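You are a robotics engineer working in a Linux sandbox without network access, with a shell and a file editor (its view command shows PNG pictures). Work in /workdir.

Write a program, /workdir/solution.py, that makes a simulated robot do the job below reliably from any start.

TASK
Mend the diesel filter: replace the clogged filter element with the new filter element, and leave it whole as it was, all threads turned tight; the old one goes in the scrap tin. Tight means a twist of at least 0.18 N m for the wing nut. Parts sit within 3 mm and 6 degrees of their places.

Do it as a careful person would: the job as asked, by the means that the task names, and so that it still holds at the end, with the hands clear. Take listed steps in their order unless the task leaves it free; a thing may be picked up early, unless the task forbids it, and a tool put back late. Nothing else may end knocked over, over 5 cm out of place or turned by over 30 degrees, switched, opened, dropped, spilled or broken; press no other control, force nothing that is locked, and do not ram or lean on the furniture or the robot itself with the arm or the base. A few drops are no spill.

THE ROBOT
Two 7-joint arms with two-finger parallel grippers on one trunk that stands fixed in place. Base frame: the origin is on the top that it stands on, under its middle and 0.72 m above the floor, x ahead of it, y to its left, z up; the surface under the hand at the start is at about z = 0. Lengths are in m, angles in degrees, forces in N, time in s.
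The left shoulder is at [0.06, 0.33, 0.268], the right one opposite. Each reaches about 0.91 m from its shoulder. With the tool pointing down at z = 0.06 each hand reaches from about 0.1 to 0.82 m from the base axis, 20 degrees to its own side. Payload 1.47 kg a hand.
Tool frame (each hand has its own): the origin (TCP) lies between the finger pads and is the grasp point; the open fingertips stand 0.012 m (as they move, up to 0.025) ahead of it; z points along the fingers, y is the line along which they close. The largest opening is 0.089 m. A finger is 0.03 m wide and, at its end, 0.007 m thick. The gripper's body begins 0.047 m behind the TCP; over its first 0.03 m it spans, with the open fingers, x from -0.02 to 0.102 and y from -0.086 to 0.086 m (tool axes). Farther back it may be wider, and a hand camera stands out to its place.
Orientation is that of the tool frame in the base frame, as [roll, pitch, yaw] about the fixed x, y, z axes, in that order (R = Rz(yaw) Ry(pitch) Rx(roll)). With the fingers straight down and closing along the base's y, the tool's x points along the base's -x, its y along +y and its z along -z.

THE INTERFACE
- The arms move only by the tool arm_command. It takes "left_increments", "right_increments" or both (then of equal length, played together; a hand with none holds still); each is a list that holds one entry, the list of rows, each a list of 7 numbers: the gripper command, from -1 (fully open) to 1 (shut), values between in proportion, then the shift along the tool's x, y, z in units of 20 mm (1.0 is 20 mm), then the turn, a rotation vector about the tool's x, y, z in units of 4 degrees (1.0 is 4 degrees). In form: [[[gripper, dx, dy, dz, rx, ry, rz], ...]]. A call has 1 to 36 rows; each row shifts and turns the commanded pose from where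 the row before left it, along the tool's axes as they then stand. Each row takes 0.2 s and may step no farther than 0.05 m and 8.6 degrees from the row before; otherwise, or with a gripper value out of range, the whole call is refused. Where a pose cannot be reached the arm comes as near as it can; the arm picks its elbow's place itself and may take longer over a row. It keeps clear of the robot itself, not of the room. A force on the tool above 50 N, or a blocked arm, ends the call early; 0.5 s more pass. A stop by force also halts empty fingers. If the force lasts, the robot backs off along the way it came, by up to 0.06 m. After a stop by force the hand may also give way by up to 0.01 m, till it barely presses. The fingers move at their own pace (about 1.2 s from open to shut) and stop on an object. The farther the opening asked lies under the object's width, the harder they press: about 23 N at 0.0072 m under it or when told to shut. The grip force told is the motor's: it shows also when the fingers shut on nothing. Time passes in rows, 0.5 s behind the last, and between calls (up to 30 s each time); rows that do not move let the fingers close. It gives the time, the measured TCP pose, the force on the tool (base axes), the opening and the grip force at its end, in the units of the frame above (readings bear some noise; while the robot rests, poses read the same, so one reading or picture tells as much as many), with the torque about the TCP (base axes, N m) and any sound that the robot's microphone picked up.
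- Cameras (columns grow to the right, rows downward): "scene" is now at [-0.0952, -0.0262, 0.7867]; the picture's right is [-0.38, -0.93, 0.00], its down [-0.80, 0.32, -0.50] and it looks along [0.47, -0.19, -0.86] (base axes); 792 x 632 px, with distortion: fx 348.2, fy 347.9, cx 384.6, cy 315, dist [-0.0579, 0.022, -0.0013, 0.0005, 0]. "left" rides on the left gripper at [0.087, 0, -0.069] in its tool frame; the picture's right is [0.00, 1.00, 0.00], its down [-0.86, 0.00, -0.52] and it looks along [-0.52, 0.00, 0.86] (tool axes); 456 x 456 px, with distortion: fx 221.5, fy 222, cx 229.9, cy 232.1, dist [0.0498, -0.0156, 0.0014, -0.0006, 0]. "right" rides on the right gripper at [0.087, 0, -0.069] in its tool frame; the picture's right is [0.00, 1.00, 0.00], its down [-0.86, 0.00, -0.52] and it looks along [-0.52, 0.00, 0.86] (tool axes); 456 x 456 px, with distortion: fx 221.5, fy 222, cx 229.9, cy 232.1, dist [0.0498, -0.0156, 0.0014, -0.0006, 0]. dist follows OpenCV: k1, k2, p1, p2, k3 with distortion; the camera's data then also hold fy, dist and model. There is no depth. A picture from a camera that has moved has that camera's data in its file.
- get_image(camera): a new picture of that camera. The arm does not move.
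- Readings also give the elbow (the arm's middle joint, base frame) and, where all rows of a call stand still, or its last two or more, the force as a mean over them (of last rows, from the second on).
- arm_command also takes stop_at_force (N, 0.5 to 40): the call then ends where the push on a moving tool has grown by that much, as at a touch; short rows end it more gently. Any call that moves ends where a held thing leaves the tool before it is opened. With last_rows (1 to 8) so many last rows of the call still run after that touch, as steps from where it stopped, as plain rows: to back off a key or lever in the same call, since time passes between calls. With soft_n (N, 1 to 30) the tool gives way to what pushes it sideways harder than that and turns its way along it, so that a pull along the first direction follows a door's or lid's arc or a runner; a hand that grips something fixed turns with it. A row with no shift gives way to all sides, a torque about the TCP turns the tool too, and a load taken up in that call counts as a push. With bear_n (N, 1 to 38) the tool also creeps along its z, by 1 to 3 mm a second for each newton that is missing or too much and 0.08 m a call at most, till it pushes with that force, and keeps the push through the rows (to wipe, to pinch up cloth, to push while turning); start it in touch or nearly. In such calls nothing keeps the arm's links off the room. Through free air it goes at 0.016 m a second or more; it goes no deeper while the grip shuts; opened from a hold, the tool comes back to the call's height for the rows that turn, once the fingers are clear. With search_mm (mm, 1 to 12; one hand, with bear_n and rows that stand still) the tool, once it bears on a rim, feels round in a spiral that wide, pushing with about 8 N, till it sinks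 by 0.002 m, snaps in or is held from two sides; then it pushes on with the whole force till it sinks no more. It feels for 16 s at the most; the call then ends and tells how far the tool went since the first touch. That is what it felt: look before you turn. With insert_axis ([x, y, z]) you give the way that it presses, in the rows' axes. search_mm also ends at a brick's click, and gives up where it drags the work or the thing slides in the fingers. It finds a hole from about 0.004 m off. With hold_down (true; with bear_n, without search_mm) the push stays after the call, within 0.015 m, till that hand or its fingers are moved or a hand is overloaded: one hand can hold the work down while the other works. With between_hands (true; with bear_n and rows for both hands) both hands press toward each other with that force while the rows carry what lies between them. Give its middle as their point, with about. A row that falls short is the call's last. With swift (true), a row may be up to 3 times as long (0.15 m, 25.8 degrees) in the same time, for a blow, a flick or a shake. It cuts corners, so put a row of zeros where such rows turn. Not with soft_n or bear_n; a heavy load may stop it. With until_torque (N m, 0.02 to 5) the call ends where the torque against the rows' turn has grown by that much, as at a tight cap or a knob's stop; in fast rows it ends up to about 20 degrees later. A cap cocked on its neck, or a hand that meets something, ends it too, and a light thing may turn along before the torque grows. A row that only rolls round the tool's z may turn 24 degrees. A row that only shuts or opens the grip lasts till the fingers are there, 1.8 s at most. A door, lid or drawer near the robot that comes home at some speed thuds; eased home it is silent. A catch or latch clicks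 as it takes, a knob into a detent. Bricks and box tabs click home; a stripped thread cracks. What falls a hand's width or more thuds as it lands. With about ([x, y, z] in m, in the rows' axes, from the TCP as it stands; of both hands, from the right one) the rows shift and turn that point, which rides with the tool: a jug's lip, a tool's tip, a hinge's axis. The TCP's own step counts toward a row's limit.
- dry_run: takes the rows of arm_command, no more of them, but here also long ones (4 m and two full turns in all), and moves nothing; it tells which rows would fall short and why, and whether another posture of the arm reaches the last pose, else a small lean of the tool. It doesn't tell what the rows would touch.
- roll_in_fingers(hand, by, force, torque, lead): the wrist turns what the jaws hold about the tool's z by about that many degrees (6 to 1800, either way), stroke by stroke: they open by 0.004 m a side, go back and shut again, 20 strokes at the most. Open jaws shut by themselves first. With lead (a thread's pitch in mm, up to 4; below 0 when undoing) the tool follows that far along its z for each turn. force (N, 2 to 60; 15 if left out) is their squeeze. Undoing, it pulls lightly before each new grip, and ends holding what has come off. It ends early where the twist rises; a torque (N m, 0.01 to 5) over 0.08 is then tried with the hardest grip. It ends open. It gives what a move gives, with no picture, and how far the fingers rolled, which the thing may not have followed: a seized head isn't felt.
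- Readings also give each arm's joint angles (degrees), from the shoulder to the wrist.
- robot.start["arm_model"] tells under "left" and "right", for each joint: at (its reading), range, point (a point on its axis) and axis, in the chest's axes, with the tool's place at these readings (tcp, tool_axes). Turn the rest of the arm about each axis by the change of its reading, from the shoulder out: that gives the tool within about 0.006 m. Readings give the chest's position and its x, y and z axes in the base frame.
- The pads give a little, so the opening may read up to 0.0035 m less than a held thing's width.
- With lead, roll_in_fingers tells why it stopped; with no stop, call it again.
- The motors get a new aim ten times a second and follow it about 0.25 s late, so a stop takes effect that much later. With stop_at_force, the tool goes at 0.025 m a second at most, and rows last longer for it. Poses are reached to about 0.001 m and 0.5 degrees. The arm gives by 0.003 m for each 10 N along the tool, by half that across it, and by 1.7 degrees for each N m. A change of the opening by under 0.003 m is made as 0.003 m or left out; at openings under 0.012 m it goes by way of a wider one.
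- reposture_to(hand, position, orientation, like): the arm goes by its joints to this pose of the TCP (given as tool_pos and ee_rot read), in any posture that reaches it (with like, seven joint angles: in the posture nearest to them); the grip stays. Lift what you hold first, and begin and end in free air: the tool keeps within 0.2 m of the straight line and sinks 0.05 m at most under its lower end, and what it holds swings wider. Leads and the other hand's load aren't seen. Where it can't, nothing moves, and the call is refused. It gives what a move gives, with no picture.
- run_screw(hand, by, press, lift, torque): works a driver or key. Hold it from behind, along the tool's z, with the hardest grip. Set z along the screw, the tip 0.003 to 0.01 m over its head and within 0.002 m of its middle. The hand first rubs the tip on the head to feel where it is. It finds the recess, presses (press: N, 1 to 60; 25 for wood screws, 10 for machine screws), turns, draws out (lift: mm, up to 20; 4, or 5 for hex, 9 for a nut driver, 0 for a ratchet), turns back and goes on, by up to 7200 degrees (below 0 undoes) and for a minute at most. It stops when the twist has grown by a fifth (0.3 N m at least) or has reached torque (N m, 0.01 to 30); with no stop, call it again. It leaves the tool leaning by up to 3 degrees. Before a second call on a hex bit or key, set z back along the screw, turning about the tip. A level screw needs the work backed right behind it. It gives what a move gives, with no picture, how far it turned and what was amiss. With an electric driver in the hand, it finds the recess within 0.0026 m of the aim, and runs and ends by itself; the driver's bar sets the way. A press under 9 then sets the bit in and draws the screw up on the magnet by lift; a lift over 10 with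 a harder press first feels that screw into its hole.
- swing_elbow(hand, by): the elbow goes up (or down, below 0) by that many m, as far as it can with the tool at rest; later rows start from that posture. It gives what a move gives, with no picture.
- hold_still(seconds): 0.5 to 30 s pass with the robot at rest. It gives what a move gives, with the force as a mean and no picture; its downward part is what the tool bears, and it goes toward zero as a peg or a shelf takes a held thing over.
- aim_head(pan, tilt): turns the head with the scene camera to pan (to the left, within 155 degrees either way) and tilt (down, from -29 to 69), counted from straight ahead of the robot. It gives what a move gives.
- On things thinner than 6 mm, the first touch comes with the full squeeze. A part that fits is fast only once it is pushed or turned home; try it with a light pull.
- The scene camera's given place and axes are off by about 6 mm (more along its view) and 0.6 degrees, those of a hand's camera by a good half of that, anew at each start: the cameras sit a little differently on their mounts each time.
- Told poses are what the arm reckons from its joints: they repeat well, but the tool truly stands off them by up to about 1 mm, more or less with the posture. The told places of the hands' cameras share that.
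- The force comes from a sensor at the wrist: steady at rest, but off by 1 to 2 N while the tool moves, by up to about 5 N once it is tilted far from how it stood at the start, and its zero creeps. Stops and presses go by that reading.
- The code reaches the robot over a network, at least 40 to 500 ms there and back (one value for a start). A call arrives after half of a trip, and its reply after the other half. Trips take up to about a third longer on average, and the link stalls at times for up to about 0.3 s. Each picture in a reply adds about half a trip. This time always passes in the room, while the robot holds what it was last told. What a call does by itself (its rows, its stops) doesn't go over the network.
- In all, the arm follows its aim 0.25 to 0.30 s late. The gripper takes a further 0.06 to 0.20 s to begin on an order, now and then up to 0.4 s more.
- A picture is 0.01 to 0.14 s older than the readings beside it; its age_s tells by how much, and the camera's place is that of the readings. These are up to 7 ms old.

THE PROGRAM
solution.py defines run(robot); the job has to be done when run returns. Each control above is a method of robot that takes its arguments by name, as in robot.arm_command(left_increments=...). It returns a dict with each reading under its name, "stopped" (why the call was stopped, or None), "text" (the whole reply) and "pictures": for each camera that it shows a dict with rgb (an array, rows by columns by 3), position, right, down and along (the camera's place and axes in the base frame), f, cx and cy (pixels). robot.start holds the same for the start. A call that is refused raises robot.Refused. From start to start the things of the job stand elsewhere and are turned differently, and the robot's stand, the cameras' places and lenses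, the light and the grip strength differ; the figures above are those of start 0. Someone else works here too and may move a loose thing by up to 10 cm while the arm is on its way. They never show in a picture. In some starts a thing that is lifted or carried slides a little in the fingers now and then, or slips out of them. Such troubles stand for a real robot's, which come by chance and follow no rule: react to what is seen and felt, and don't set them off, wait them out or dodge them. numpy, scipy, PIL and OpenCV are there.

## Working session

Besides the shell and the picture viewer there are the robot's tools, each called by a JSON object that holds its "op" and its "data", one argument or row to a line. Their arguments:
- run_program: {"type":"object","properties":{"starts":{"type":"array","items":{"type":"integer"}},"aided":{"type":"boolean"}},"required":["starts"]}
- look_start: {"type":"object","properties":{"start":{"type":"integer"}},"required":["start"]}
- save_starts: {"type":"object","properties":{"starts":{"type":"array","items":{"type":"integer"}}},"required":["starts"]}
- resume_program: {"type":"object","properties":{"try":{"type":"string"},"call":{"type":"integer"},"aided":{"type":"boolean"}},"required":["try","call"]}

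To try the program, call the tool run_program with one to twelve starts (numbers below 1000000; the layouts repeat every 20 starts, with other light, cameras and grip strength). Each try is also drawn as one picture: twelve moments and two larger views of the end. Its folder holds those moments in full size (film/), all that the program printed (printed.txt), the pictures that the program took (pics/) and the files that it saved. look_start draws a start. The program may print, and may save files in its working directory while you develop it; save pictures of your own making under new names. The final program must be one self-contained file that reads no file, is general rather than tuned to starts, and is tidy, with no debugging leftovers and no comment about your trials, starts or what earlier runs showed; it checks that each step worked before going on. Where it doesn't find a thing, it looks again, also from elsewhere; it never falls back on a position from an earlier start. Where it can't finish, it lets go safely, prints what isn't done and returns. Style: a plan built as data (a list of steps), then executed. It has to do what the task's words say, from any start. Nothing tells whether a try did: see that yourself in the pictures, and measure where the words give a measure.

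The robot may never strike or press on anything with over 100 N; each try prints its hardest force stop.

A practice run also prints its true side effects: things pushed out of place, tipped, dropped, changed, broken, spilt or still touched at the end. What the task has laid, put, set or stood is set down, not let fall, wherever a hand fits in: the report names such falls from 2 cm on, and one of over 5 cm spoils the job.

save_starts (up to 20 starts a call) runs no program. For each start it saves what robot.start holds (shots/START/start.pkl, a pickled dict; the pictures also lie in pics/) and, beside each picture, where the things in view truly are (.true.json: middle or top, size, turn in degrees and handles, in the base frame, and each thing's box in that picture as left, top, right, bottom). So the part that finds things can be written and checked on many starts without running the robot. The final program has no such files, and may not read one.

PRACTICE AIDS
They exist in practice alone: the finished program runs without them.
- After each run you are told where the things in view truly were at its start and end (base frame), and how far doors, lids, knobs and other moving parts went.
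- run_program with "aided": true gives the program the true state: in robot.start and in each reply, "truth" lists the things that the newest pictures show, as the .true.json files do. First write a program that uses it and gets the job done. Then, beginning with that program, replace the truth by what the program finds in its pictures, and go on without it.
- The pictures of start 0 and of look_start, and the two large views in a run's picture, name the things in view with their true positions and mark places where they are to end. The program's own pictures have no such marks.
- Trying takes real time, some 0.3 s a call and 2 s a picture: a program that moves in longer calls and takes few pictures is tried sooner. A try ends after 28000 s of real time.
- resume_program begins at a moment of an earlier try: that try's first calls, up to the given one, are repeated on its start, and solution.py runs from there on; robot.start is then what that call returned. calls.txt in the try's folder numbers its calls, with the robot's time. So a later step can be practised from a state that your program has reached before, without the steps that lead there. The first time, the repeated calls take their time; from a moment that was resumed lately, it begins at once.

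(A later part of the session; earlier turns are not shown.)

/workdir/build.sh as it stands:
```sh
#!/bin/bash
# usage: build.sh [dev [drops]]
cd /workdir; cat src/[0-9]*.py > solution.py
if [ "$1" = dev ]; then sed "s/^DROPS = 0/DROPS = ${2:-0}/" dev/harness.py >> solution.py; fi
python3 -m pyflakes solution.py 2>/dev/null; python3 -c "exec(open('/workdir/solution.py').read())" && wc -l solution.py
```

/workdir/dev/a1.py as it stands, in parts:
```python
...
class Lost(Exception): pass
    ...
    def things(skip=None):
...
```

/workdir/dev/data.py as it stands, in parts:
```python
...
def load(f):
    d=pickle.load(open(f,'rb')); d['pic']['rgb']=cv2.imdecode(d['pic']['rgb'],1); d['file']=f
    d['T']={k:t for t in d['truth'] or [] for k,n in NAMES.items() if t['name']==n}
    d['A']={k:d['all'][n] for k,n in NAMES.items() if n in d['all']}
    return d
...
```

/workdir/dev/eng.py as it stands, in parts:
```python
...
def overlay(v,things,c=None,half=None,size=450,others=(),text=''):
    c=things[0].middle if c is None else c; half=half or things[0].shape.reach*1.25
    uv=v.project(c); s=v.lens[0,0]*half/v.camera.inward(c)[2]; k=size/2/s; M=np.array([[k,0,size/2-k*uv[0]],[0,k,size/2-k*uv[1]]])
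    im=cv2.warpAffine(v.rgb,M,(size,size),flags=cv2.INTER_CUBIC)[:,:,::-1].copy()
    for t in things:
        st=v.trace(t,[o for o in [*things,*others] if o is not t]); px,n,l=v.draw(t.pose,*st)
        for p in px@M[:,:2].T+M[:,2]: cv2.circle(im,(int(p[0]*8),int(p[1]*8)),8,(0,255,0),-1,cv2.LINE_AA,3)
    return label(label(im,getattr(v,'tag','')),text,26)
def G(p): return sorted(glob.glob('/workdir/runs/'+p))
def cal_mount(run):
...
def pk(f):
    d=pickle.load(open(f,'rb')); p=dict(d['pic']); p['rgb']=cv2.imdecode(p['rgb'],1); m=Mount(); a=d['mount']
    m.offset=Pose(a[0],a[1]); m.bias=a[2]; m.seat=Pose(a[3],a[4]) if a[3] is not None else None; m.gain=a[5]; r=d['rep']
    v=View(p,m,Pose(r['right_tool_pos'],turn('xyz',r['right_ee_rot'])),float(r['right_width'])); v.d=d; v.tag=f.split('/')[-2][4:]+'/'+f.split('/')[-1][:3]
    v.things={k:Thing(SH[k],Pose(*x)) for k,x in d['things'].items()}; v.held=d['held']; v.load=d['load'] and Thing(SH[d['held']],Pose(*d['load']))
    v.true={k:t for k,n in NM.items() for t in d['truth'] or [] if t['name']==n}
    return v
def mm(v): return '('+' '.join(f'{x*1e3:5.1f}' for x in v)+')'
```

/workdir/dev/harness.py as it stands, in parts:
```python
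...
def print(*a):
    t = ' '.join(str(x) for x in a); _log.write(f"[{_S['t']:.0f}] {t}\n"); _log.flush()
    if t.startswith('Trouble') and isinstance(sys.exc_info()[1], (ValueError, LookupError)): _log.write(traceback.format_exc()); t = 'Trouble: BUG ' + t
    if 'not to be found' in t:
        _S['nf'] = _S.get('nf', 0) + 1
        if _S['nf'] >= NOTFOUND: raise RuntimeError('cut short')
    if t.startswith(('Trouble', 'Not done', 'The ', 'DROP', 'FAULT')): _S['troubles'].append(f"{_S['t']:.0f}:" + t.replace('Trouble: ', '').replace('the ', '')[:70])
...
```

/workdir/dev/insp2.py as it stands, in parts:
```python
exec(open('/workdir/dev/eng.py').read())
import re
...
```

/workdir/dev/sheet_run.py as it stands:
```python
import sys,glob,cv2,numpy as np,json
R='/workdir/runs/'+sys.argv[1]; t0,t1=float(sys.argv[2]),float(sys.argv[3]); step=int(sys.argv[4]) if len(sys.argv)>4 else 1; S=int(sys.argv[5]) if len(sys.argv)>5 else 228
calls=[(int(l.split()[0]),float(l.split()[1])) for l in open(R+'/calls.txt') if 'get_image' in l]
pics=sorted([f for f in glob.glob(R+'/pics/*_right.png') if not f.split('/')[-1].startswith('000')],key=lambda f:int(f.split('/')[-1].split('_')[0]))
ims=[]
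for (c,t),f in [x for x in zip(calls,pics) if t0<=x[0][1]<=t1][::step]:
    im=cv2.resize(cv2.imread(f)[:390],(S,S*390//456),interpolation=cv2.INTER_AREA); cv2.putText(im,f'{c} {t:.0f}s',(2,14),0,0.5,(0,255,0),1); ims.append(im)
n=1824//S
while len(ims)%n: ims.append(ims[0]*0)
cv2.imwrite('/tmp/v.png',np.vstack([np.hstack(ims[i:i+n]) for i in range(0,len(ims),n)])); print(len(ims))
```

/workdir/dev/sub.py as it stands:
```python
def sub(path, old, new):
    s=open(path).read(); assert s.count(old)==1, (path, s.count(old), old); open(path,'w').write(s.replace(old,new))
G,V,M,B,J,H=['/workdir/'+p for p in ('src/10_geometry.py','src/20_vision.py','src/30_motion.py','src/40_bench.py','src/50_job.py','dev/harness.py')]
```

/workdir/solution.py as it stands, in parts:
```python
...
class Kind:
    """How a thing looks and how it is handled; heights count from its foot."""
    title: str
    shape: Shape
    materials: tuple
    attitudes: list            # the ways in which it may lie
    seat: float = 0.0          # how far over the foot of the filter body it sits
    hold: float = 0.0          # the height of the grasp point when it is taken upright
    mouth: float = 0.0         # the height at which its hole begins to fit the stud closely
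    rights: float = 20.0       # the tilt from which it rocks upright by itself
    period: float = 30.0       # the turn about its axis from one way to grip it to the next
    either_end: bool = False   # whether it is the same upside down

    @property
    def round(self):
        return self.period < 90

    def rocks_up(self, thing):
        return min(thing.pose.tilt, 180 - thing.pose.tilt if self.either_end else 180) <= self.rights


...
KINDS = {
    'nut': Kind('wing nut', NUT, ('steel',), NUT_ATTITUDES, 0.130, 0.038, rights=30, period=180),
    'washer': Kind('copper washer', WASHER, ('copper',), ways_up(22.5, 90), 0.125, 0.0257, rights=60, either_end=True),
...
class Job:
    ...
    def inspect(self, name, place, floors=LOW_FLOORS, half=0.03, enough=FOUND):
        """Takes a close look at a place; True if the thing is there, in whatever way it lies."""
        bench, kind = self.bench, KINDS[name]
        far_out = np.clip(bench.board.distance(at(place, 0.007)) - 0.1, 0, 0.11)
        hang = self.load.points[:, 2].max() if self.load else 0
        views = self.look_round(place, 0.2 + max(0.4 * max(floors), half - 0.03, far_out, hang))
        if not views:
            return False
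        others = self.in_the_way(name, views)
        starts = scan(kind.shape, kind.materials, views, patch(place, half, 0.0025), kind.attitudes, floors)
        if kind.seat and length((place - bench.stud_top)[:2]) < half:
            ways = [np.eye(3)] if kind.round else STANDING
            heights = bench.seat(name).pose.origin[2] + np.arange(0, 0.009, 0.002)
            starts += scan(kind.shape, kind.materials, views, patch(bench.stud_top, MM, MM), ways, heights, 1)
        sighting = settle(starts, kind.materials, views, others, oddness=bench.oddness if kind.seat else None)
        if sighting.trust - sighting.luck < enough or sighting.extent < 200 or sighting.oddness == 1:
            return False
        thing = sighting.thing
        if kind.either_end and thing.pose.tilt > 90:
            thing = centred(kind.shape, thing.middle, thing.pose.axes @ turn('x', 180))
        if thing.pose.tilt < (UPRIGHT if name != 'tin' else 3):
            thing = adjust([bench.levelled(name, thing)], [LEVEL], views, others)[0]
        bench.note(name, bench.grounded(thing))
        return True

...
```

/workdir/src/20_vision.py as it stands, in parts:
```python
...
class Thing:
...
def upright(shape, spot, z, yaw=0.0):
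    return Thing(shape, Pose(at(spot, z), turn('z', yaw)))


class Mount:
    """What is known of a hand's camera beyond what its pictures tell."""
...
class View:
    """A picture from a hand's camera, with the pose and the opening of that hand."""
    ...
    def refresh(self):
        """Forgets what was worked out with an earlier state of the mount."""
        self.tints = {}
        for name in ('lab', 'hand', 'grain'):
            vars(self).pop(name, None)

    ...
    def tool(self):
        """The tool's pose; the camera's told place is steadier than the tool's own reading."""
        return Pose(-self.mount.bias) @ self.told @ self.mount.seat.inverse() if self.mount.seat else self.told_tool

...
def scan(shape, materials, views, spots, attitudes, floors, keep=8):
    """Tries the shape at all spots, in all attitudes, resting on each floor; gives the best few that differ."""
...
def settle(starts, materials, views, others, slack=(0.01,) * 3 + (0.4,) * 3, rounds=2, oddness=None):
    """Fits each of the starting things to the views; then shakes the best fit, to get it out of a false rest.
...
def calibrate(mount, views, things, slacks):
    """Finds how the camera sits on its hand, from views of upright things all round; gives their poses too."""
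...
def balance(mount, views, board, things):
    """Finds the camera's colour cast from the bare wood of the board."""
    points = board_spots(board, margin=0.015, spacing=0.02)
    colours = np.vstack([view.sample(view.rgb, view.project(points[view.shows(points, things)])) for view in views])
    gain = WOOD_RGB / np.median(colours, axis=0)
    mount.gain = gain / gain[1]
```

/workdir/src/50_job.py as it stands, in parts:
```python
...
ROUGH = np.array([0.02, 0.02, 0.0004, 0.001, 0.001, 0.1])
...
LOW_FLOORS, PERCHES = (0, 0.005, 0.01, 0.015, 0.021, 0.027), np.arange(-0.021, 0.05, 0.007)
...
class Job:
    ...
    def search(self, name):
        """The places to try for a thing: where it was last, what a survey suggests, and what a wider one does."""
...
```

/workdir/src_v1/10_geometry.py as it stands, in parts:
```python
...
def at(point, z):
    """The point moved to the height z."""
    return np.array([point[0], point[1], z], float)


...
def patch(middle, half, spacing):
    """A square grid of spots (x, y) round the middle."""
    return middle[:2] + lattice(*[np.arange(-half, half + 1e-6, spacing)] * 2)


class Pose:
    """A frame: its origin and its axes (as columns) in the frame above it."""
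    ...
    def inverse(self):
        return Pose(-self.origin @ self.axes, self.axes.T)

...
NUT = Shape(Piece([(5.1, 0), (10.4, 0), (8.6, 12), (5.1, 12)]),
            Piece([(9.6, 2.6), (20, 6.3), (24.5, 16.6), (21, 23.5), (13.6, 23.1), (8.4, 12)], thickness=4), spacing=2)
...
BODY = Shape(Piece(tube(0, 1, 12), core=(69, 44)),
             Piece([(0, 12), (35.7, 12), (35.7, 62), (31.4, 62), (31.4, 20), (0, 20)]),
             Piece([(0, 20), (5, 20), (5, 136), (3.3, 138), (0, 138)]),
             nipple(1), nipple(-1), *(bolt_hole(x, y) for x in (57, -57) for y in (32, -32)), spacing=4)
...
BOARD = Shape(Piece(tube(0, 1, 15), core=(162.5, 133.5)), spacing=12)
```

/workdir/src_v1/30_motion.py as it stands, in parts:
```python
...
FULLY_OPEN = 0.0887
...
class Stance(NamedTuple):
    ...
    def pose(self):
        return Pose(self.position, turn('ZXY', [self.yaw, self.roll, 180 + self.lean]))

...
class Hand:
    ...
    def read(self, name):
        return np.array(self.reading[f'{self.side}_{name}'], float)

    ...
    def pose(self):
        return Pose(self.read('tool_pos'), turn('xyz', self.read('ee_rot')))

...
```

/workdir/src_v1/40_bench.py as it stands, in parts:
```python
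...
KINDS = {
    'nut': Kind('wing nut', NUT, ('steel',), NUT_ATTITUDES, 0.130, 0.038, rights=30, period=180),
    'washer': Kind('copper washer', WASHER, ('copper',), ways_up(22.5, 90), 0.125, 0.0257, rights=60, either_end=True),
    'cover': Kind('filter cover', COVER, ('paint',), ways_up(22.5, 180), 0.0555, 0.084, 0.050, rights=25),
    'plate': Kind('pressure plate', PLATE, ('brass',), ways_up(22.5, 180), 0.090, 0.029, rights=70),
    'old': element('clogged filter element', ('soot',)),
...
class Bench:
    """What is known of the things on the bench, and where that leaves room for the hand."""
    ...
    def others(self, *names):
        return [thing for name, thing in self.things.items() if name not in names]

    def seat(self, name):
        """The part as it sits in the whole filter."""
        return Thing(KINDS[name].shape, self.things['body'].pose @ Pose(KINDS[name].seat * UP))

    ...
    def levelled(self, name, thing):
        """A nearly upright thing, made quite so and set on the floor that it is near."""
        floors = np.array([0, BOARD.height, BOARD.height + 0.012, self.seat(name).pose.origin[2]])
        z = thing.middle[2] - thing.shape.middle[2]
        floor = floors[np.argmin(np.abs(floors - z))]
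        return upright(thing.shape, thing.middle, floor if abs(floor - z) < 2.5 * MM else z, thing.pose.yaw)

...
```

View /tmp/v.png

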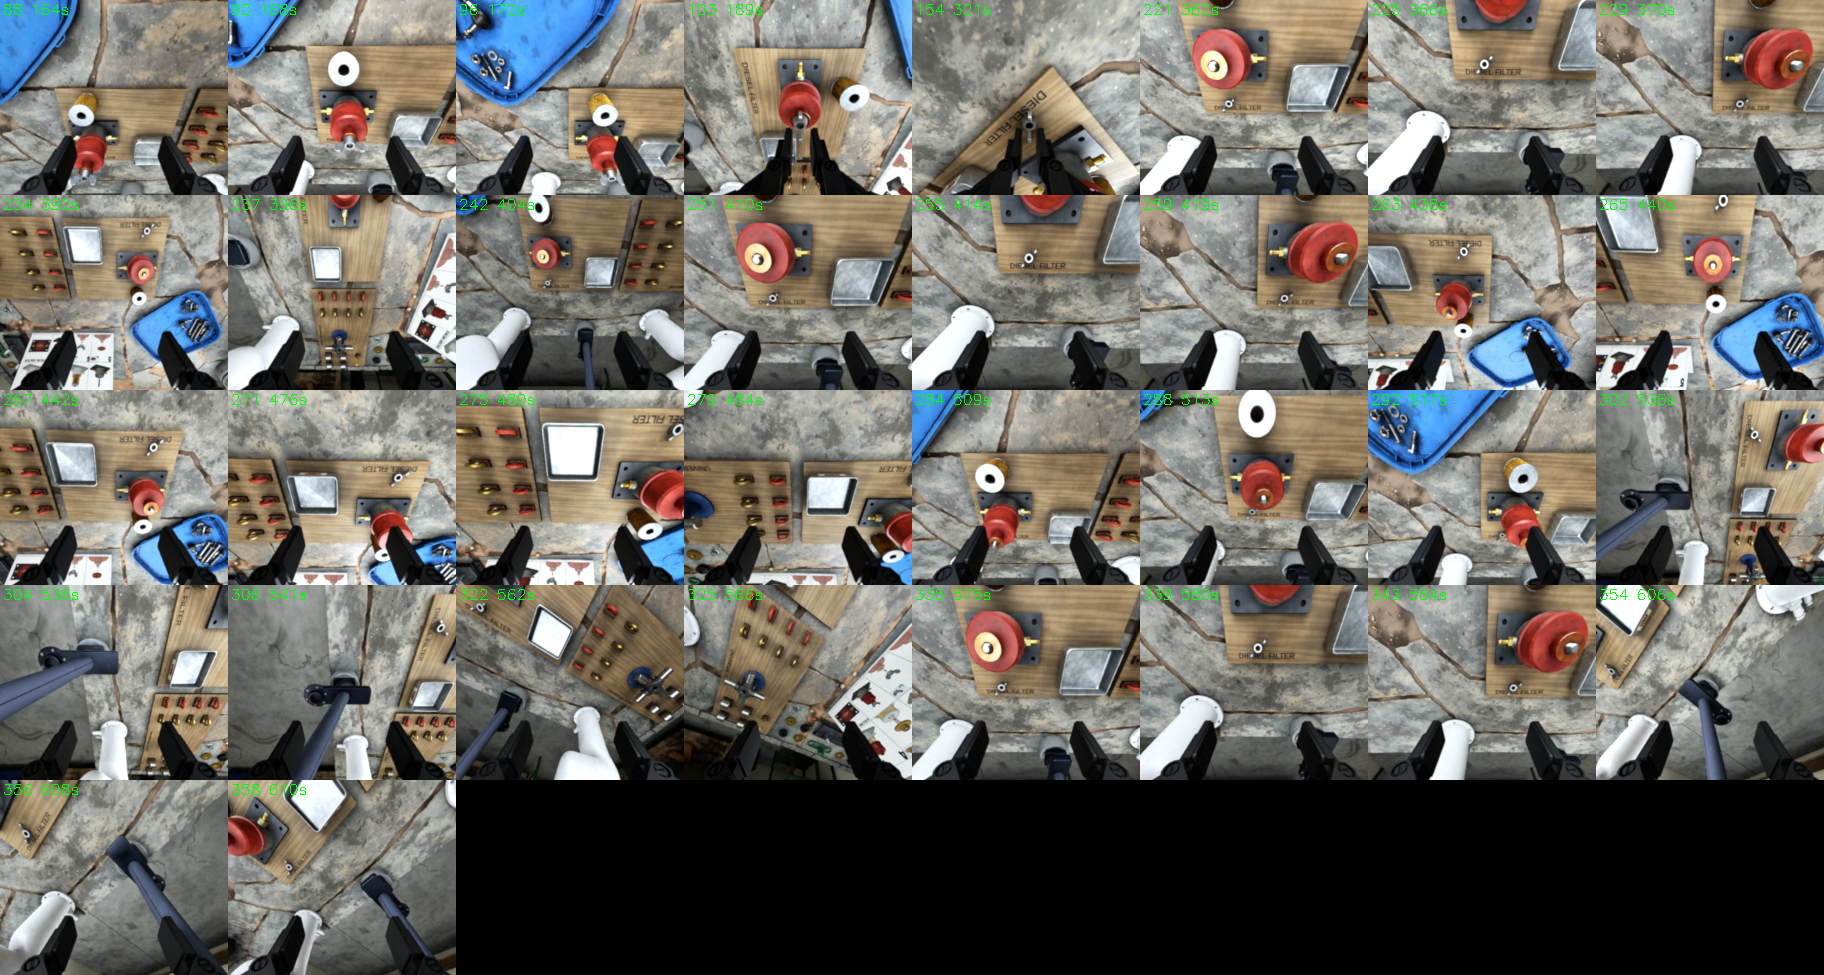

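```bash
cd /workdir && cat dev/insp2.py | head -40; cat > dev/replay.py <<'EOF'
exec(open('/workdir/dev/eng.py').read())
import json
class Run:
    def __init__(s,name,body,yaw=-90):
        s.R='/workdir/runs/'+name
        s.calls=[int(l.split()[0]) for l in open(s.R+'/calls.txt') if 'get_image' in l]
        s.pics=sorted([f for f in glob.glob(s.R+'/pics/*_right.png') if not f.split('/')[-1].startswith('000')],key=lambda f:int(f.split('/')[-1].split('_')[0]))
        s.mount=Mount(); s.seat=pk(G('032_start385/070*.pk')[0]).mount.seat
        b=s.bench=Bench(); b.things={'body':upright(BODY,body,0.015,yaw)}; b.board=Thing(BOARD,b.things['body'].pose@Pose((0.075,0,-0.015))); b.things['cover']=b.seat('cover')
        vs=[s.view(c) for c in s.calls[1:11]]; far=[v for v in vs if v.told_tool.origin[2]>0.35]; k=len(far); vs=[s.view(c) for c in s.calls[1+k:7+k]]
        balance(s.mount,far,b.board,b.others())
        for V in (far,vs,vs):
            body,cover,board=calibrate(s.mount,V,[b.things['body'],b.things['cover'],b.board],[ROUGH]*3); b.things['body']=b.levelled('body',body); b.things['cover']=b.seat('cover'); b.board=upright(BOARD,board.middle,0,board.pose.yaw)
            for v in far+vs: v.refresh()
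    def view(s,call,opening=FULLY_OPEN):
        f=s.pics[s.calls.index(call)]; p=json.load(open(f[:-3]+'json')); p['rgb']=cv2.imread(f)[:,:,::-1].copy()
        v=View(p,s.mount,Pose(),opening); v.told_tool=v.told@s.seat.inverse(); v.tag=str(call); return v
EOF
cat > dev/t_657.py <<'EOF'
exec(open('/workdir/dev/replay.py').read())
r=Run('034_start657',(0.351,0.141)); b=r.bench; print(mm(b.stud_top),mm(r.mount.offset.origin))
ims=[]
for cs in ((221,225,229),(251,255,259),(335,339,343)):
    vs=[r.view(c) for c in cs]; place=at(np.mean([v.tool.origin for v in vs],0),0.02); k=KINDS['nut']
    s=settle(scan(NUT,k.materials,vs,patch(place,0.03,0.0025),k.attitudes,LOW_FLOORS),k.materials,vs,b.others(),oddness=b.oddness)
    print(mm(s.thing.middle),'tilt %.0f e %.2f c %.2f x %.0f trust-luck %.3f'%(s.thing.pose.tilt,s.edges,s.colour,s.extent,s.trust-s.luck),s.oddness)
    ims.append(np.hstack([overlay(v,[s.thing],size=300) for v in vs]+[overlay(v,[],s.thing.middle,0.034,size=300) for v in vs]))
cv2.imwrite('/tmp/v.png',np.vstack(ims))
EOF
python3 dev/t_657.py
```

```text
exec(open('/workdir/dev/eng.py').read())
import re
from multiprocessing import Pool
jobs=[]
for pat in sys.argv[1:]:
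  for lg in G(pat+'/log.txt'):
    seen=set()
    for l in open(lg):
        m=re.search(r'inspect p(\d+) (\w+) \(([-\d. ]+)\) (\w+) e=([\d.]+)',l)
        if m and int(m[1]) not in seen and (not os.environ.get('N') or m[4] in os.environ['N']):
            seen.add(int(m[1])); jobs.append((lg[:-8],int(m[1]),m[4],np.array(m[3].split(),float)/1e3,m[2]))
class FakeHand: pass
def one(j):
    run,n,name,place,was=j; views=[pk(glob.glob(f'{run}/{k:03d}_*.pk')[0]) for k in (n-2,n-1,n)]
    v=views[-1]; job=Job.__new__(Job); b=job.bench=Bench(); b.things=v.things; b.board=Thing(BOARD,Pose(*v.d['board'])); job.load=v.load
    job.look_round=lambda *a: views
    S=[]; g=globals(); old=g['settle']
    def st(*a,**k): S.append(old(*a,**k)); return S[-1]
    g['settle']=st
    args=()
    if abs(place[2]-.153)<1e-3 and length((place-b.stud_top)[:2])<.002:
        p=b.seat(name).pose.origin[2]+PERCHES; args=(p[p<b.stud_top[2]+.003],.04)
    try: r=job.inspect(name,place,*args)
    finally: g['settle']=old
    s=S[-1]; t=b.things[name] if r else s.thing
    tr=v.d['all'].get(NM[name]); err=t.middle-tr['centre'] if tr else np.ones(3)
    near=tr and np.abs((place-tr['centre'])[:2]).max()<.04
    tag=('OK  ' if length(err)<.004 else 'WRONG') if r else ('MISS' if near else 'none')
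    return f"{name:6s} {tag} was {was:5s} e={s.edges:.2f} c={s.colour:5.2f} x={s.extent:4.0f} odd={s.oddness:.1f} d={mm(err)} tilt={t.pose.tilt:.0f}/{tr and tr['tilt']} {run[-12:]}/{n}"
print(len(jobs))
with Pool(2) as p: R=p.map(one,jobs,1)
open('/workdir/dev/insp2.txt','w').write('\n'.join(sorted(R))+'\n')
(351.9 140.7 153.0) ( -2.7   0.1  -4.3)
(250.3 161.1  27.2) tilt 3 e 0.55 c -0.51 x 750 trust-luck 0.402 0.0
(250.2 161.2  26.9) tilt 3 e 0.56 c -0.50 x 756 trust-luck 0.417 0.0
(250.2 161.1  26.3) tilt 3 e 0.55 c -0.51 x 755 trust-luck 0.408 0.0
```

View /tmp/v.png

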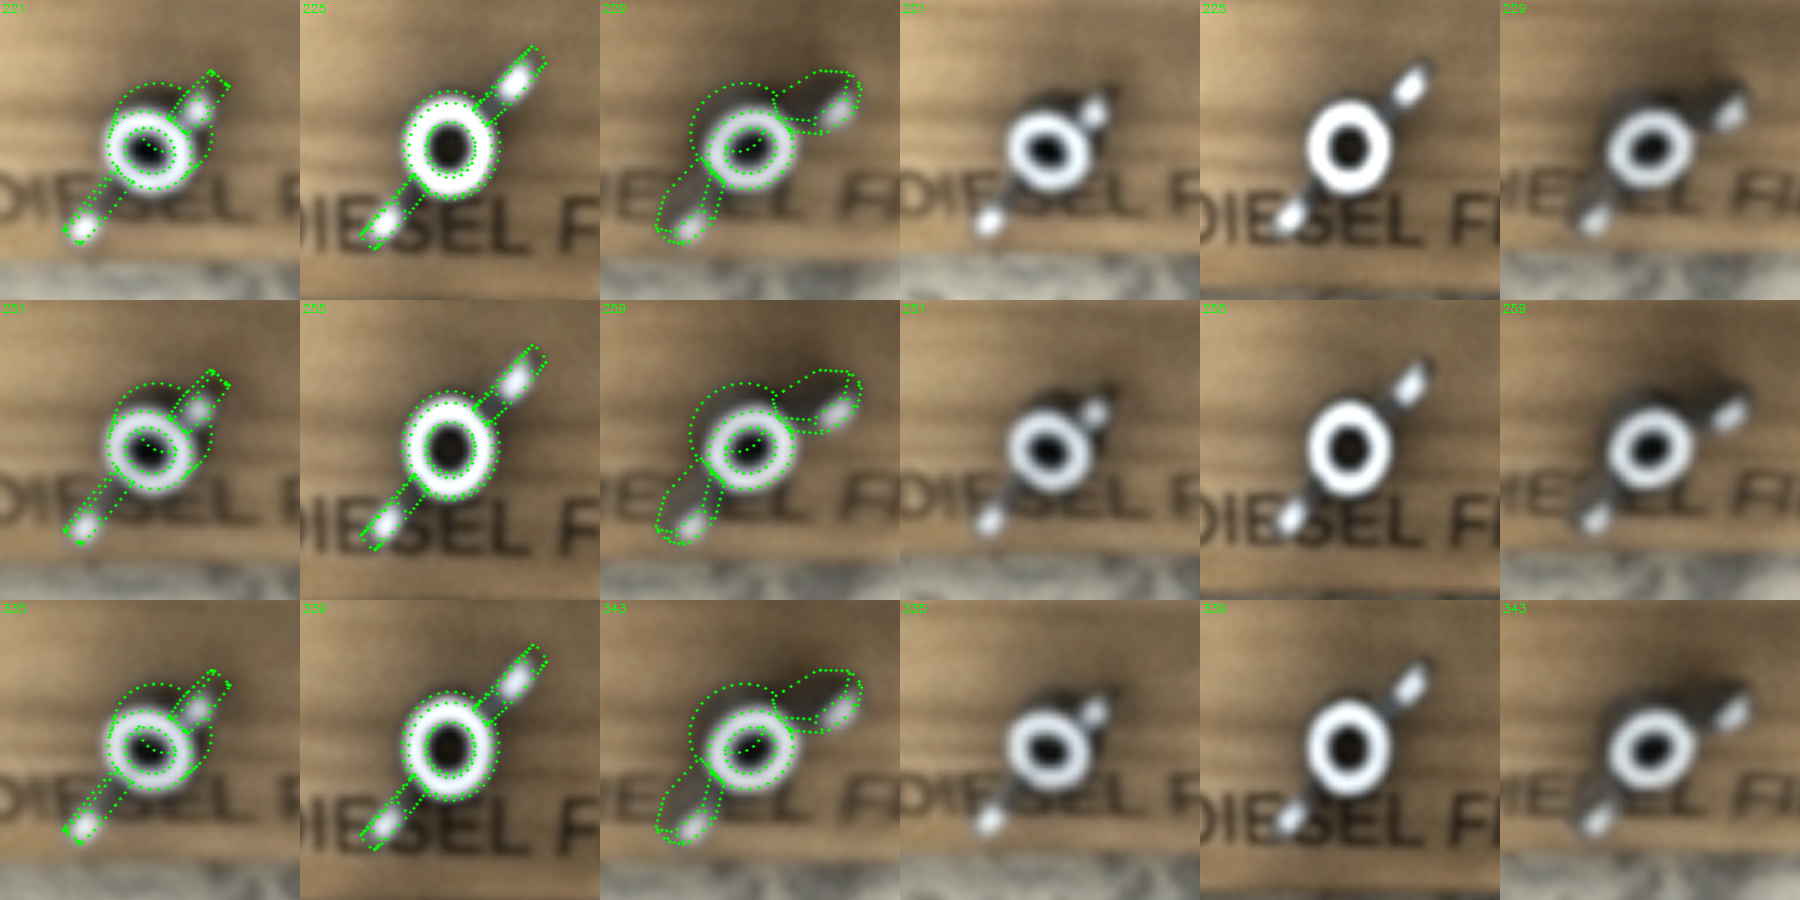

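```bash
cd /workdir && cat > /tmp/r2.py <<'EOF'
import re,glob,numpy as np
rows=[]
for lg in sorted(glob.glob('/workdir/runs/0[123]*/log.txt')):
    run=lg.split('/')[-2]
    if run<'016': continue
    seen=set()
    for l in open(lg):
        m=re.search(r'inspect p(\d+) (\w+) \(([-\d. ]+)\) (\w+) e=([\d.]+) c=([-\d.]+) x=(\d+) at \(([-\d. ]+)\) tilt (\d+) \| true d=\(([-\d. ]+)\) tilt (\d+)',l)
        if m and m[1] not in seen and int(m[7])>=200:
            seen.add(m[1]); e,c,x=float(m[5]),float(m[6]),float(m[7]); d=np.linalg.norm(np.array(m[10].split(),float))
            rows.append((m[4],d<5 or run[:3]=='033' and e>.6,e+.1*max(c,0)-.6*max(-.55-c,0)-4/np.sqrt(x),e,c,x,int(m[9]),float(m[8].split()[2]),d,run[1:3]+'_'+run[9:]+'/'+m[1]))
for n in ('nut','washer','plate','cover','old','new','tin'):
    T=sorted([r for r in rows if r[0]==n and r[1]],key=lambda r:r[2]); F=sorted([r for r in rows if r[0]==n and not r[1]],key=lambda r:-r[2])
    print(n,len(T),len(F))
    f=lambda r:f'{r[2]:.2f}(e{r[3]} c{r[4]} t{r[6]} z{r[7]:.0f} d{r[8]:.0f} {r[9]})'
    print('  true :',' '.join(map(f,T[:8 if n=='nut' else 4]))); print('  false:',' '.join(map(f,F[:10 if n=='nut' else 5])))
    print('  false upright:',' '.join(map(f,[r for r in F if r[6]<8][:4])))
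EOF
python3 /tmp/r2.py
```

```text
nut 52 119
  true : 0.35(e0.49 c0.11 t116 z23 d1 28_181/209) 0.36(e0.49 c0.13 t117 z22 d1 28_181/317) 0.36(e0.49 c0.13 t116 z23 d1 28_181/281) 0.36(e0.49 c0.13 t116 z23 d0 28_181/353) 0.36(e0.49 c0.14 t116 z23 d0 28_181/245) 0.36(e0.49 c0.14 t117 z23 d0 28_181/140) 0.36(e0.5 c0.1 t117 z23 d0 28_181/389) 0.36(e0.5 c0.11 t117 z23 d1 28_181/173)
  false: 0.19(e0.3 c0.45 t71 z39 d292 32_343/41) 0.19(e0.41 c-0.34 t98 z120 d193 17_120/54) 0.19(e0.4 c-0.34 t100 z121 d193 17_120/64) 0.18(e0.43 c0.05 t104 z21 d107 28_181/251) 0.18(e0.32 c-0.3 t78 z125 d141 17_137/30) 0.17(e0.3 c-0.3 t94 z135 d146 17_137/96) 0.17(e0.32 c0.2 t19 z43 d475 33_385/222) 0.17(e0.3 c-0.3 t83 z128 d141 17_137/45) 0.16(e0.42 c0.09 t106 z23 d100 28_181/146) 0.16(e0.26 c0.49 t88 z28 d223 16_122/109)
  false upright: 
washer 39 13
  true : 0.58(e0.71 c0.16 t2 z143 d1 17_150/22) 0.59(e0.66 c0.87 t55 z136 d1 22_149/29) 0.60(e0.78 c-0.26 t34 z26 d1 23_166/77) 0.62(e0.79 c-0.31 t31 z26 d2 23_166/72)
  false: 0.36(e0.56 c0.03 t91 z21 d247 22_120/78) 0.32(e0.49 c-0.07 t51 z159 d166 22_120/121) 0.31(e0.5 c0.15 t90 z22 d279 22_120/110) 0.28(e0.48 c-0.14 t90 z21 d269 22_120/86) 0.24(e0.46 c-0.52 t80 z14 d254 22_120/118)
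  false upright: 
plate 36 8
  true : 0.64(e0.72 c0.54 t2 z22 d1 23_174/51) 0.65(e0.7 c0.78 t2 z22 d0 29_181/40) 0.65(e0.73 c0.49 t3 z23 d1 28_183/47) 0.66(e0.74 c0.51 t2 z23 d2 17_158/56)
  false: 0.73(e0.82 c0.56 t179 z12 d10 23_161/73) 0.72(e0.81 c0.55 t179 z13 d9 23_161/63) 0.72(e0.81 c0.54 t179 z13 d9 23_161/88) 0.71(e0.81 c0.43 t179 z12 d10 23_161/68) 0.71(e0.81 c0.45 t179 z13 d9 23_161/78)
  false upright: 
cover 42 26
  true : 0.48(e0.53 c0.37 t97 z35 d2 22_122/40) 0.51(e0.52 c0.65 t37 z126 d1 29_194/36) 0.51(e0.55 c0.38 t142 z50 d1 22_122/45) 0.52(e0.56 c0.41 t97 z52 d2 16_126/54)
  false: 0.30(e0.43 c-0.58 t63 z41 d1468 17_150/40) 0.22(e0.31 c-0.46 t89 z53 d64 22_148/24) 0.16(e0.22 c0.27 t120 z62 d28 17_149/24) 0.14(e0.3 c-0.65 t86 z52 d75 29_194/29) 0.13(e0.33 c-0.74 t114 z39 d1130 17_150/50)
  false upright: 0.04(e0.31 c-0.87 t4 z107 d1364 17_150/88) 0.03(e0.31 c-0.88 t3 z105 d1364 17_150/73) 0.02(e0.3 c-0.87 t3 z98 d1363 17_150/37) 0.02(e0.31 c-0.9 t3 z107 d1365 17_150/47)
old 133 53
  true : 0.44(e0.48 c0.69 t73 z49 d1 28_181/52) 0.44(e0.5 c0.69 t89 z42 d3 16_139/59) 0.45(e0.49 c0.83 t90 z25 d2 28_194/96) 0.47(e0.52 c0.73 t92 z42 d3 16_139/91)
  false: 0.69(e0.74 c0.21 t1 z33 d279 16_124/77) 0.68(e0.74 c0.16 t1 z33 d279 16_124/164) 0.68(e0.74 c0.16 t1 z33 d279 16_124/193) 0.68(e0.73 c0.24 t1 z33 d279 16_124/106) 0.67(e0.73 c0.16 t1 z33 d279 16_124/135)
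  false upright: 0.69(e0.74 c0.21 t1 z33 d279 16_124/77) 0.68(e0.74 c0.16 t1 z33 d279 16_124/164) 0.68(e0.74 c0.16 t1 z33 d279 16_124/193) 0.68(e0.73 c0.24 t1 z33 d279 16_124/106)
new 120 75
  true : 0.44(e0.5 c0.53 t86 z24 d2 29_181/16) 0.45(e0.51 c0.51 t85 z24 d2 28_181/16) 0.46(e0.52 c0.54 t84 z24 d2 23_161/16) 0.47(e0.53 c0.51 t85 z26 d3 28_186/16)
  false: 0.72(e0.83 c-0.29 t0 z55 d210 16_137/58) 0.72(e0.83 c-0.29 t0 z55 d210 16_137/173) 0.72(e0.83 c-0.28 t0 z55 d210 16_137/133) 0.72(e0.82 c-0.38 t0 z55 d210 16_137/81) 0.71(e0.82 c-0.28 t0 z55 d210 16_137/84)
  false upright: 0.72(e0.83 c-0.29 t0 z55 d210 16_137/58) 0.72(e0.83 c-0.29 t0 z55 d210 16_137/173) 0.72(e0.83 c-0.28 t0 z55 d210 16_137/133) 0.72(e0.82 c-0.38 t0 z55 d210 16_137/81)
tin 177 13
  true : 0.24(e0.31 c-0.09 t4 z32 d2 30_188/38) 0.36(e0.43 c-0.15 t8 z30 d4 32_385/13) 0.36(e0.4 c0.3 t4 z27 d3 16_121/44) 0.38(e0.43 c0.17 t4 z28 d5 17_145/29)
  false: 0.42(e0.48 c0.1 t4 z29 d7 23_165/27) 0.38(e0.45 c0.02 t10 z33 d12 23_161/41) 0.38(e0.44 c0.1 t1 z32 d10 22_145/27) 0.35(e0.43 c-0.13 t15 z50 d26 28_197/47) 0.32(e0.45 c-0.49 t17 z10 d211 32_385/19)
  false upright: 0.42(e0.48 c0.1 t4 z29 d7 23_165/27) 0.38(e0.44 c0.1 t1 z32 d10 22_145/27) 0.28(e0.36 c0.02 t2 z32 d17 29_203/47) 0.26(e0.32 c0.12 t4 z35 d10 29_195/20)
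```

```bash
cd /workdir && python3 dev/sheet_run.py 034_start678 380 720
```

```text
40
```

View /tmp/v.png

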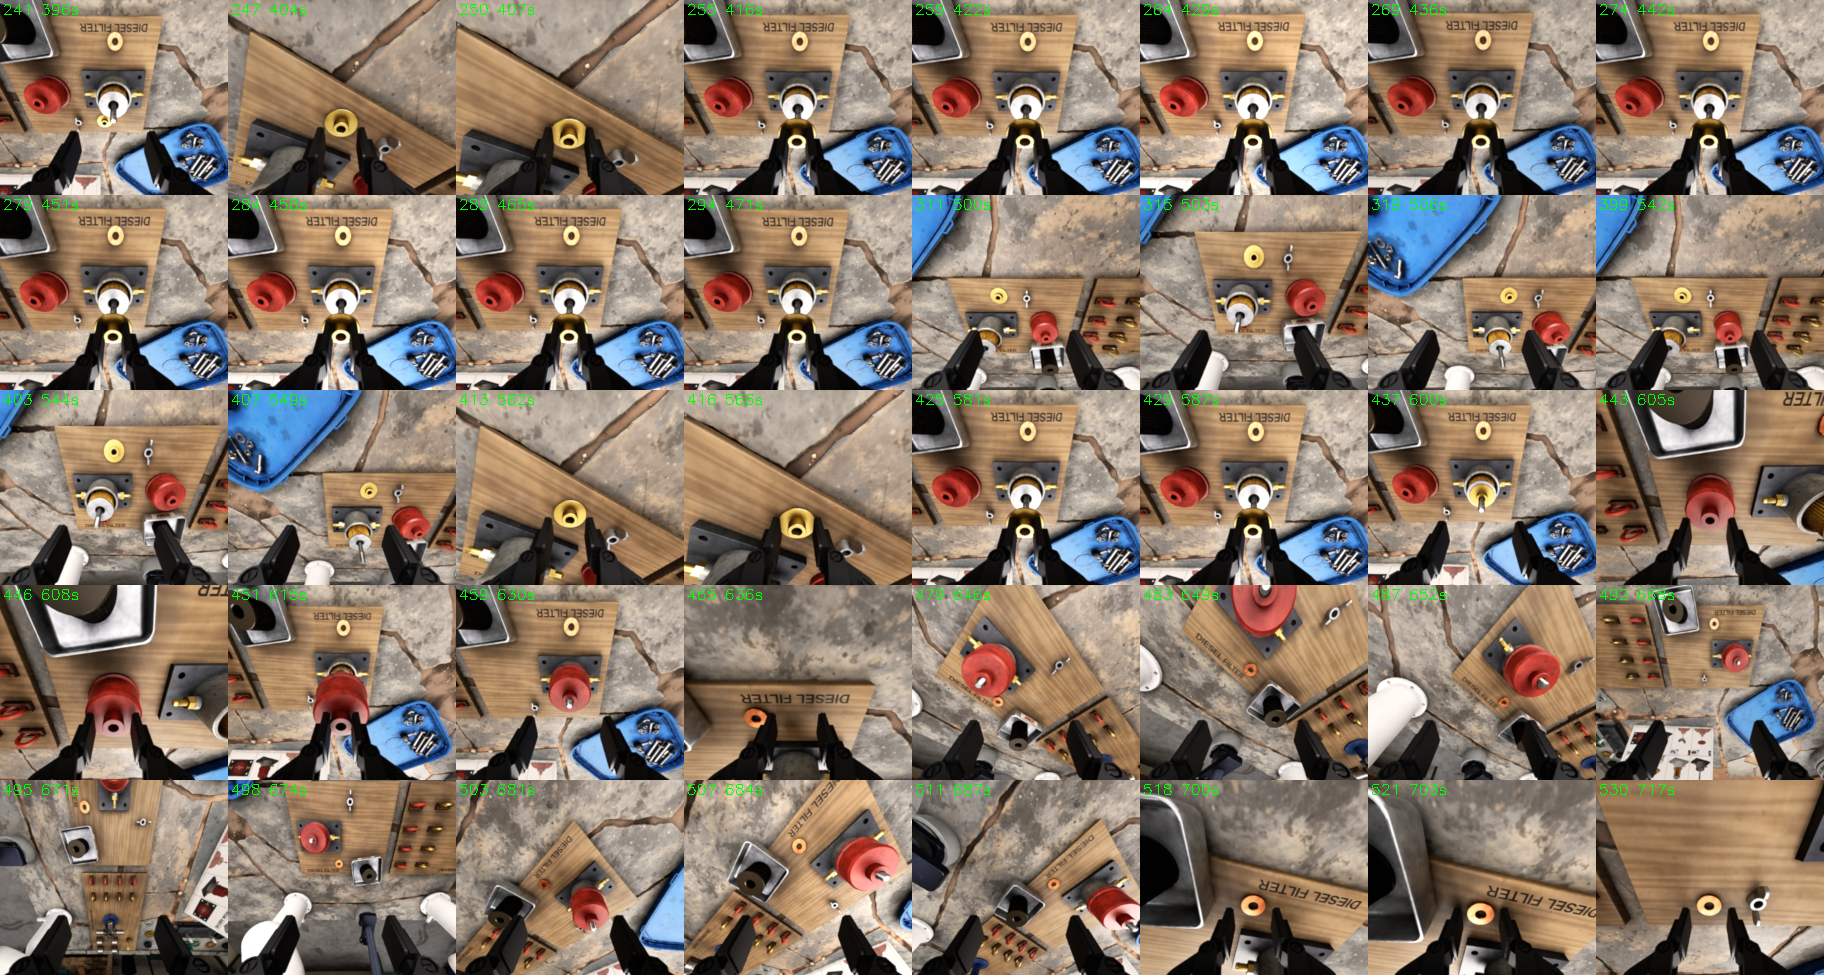

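```bash
cd /workdir && python3 dev/sheet_run.py 034_start657 1120 1420 && cp /tmp/v.png /tmp/w.png && python3 - <<'EOF'
import glob,cv2,numpy as np
ims=[]
for r in sorted(glob.glob('/workdir/runs/034_*')):
    im=cv2.imread(r+'/film.png')[600:1000,760:1160]; cv2.putText(im,r[-3:],(5,390),0,1,(0,255,0),2); ims.append(im)
cv2.imwrite('/tmp/v.png',np.vstack([np.hstack(ims[i:i+4]) for i in (0,4,8)]))
EOF
```

```text
32
```

View /tmp/w.png

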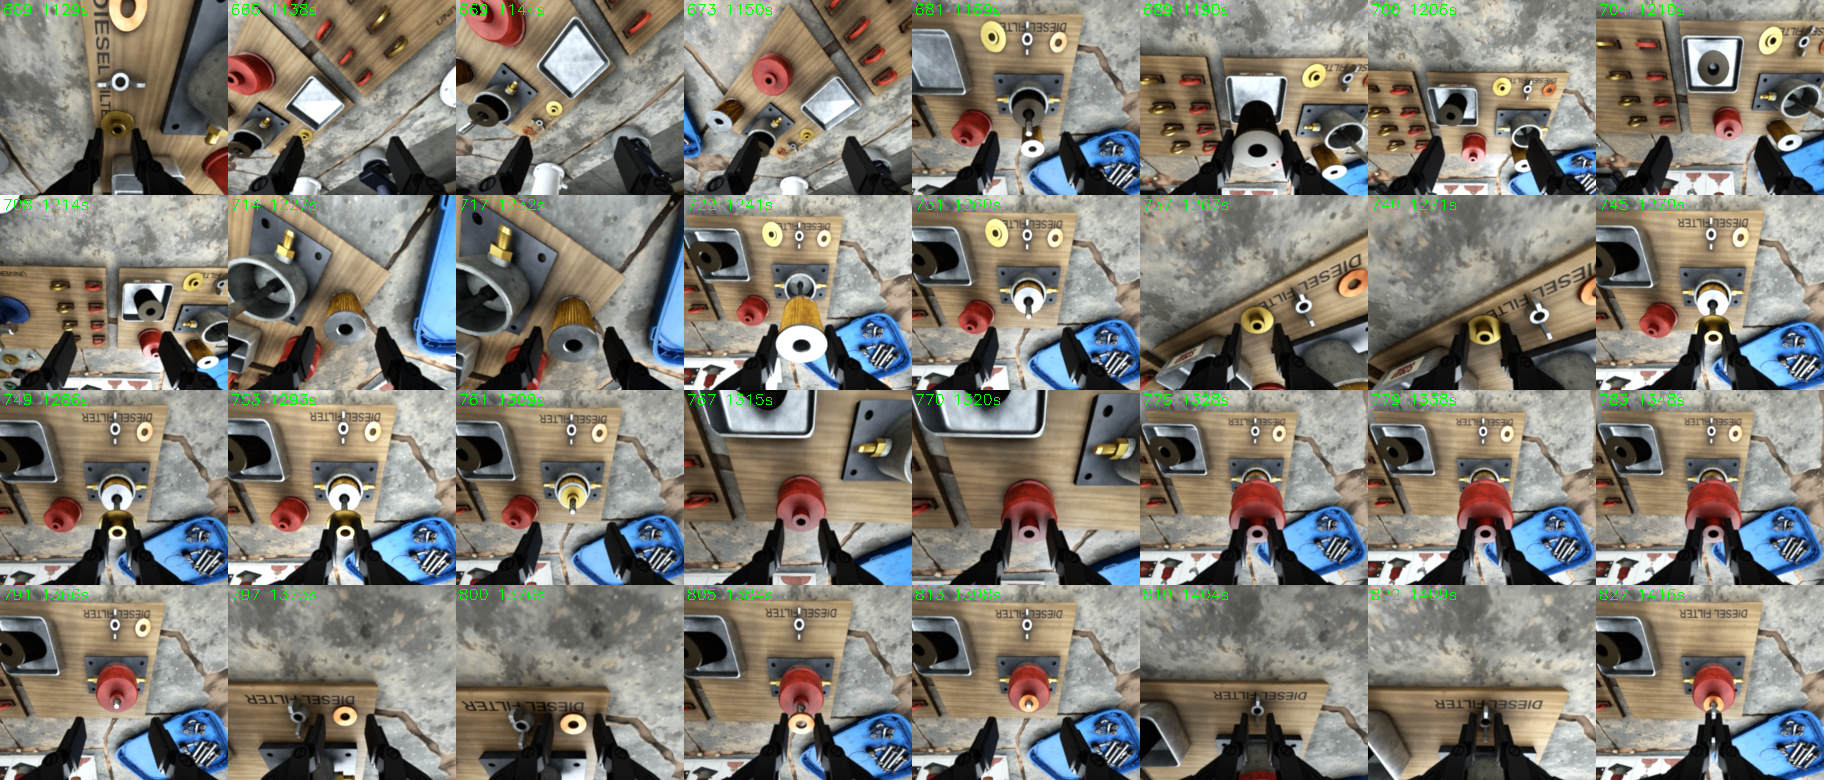

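View /tmp/v.png

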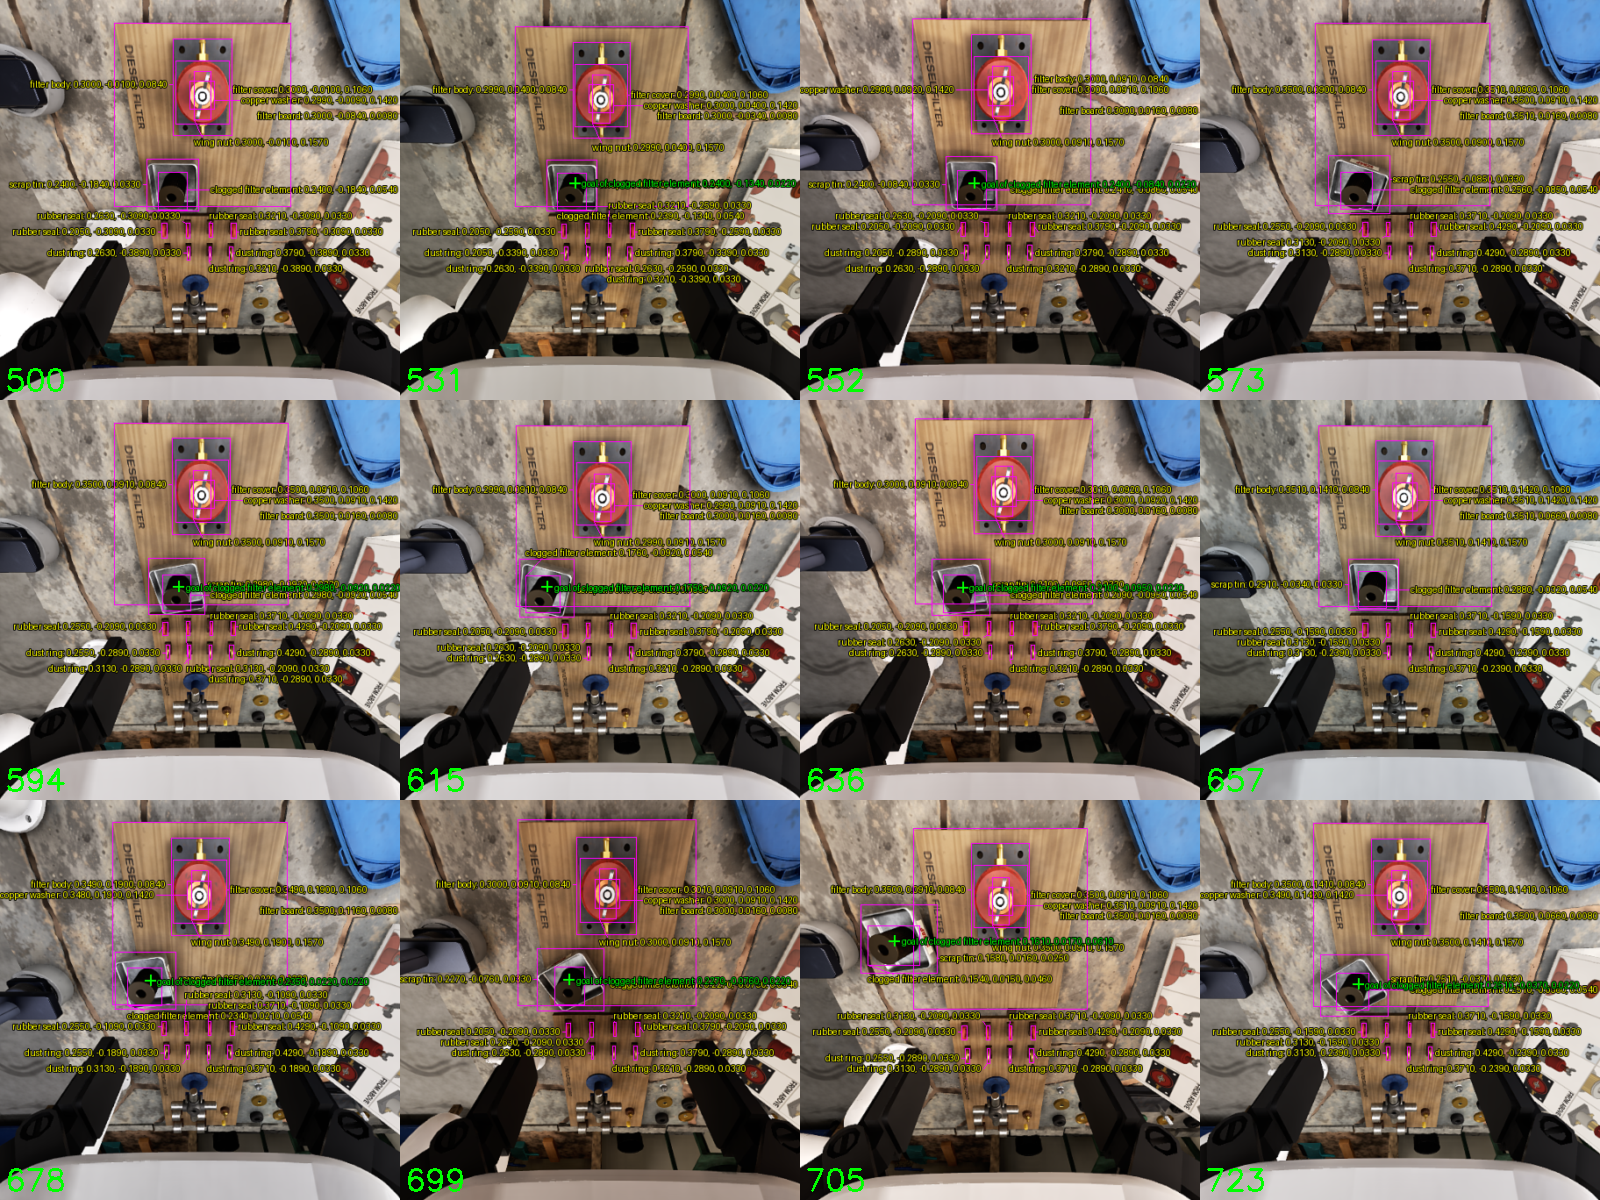

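```bash
cd /workdir && cp -r src src_v2 && cat > /tmp/e4.py <<'EOF'
exec(open('/workdir/dev/sub.py').read())
sub(B,'''    either_end: bool = False   # whether it is the same upside down
''','''    either_end: bool = False   # whether it is the same upside down
    faint: float = 0.0         # the share of its edges that is lost because it mirrors the ground
''')
sub(B,'''0.130, 0.038, rights=30, period=180),''','''0.130, 0.038, rights=30, period=180, faint=0.07),''')
sub(J,'''        if sighting.trust - sighting.luck < enough or''','''        if sighting.trust + kind.faint - sighting.luck < enough or''')
EOF
python3 /tmp/e4.py; ./build.sh; awk 'length>120' solution.py; ./build.sh dev
```

```text
1871 solution.py
1972 solution.py
```

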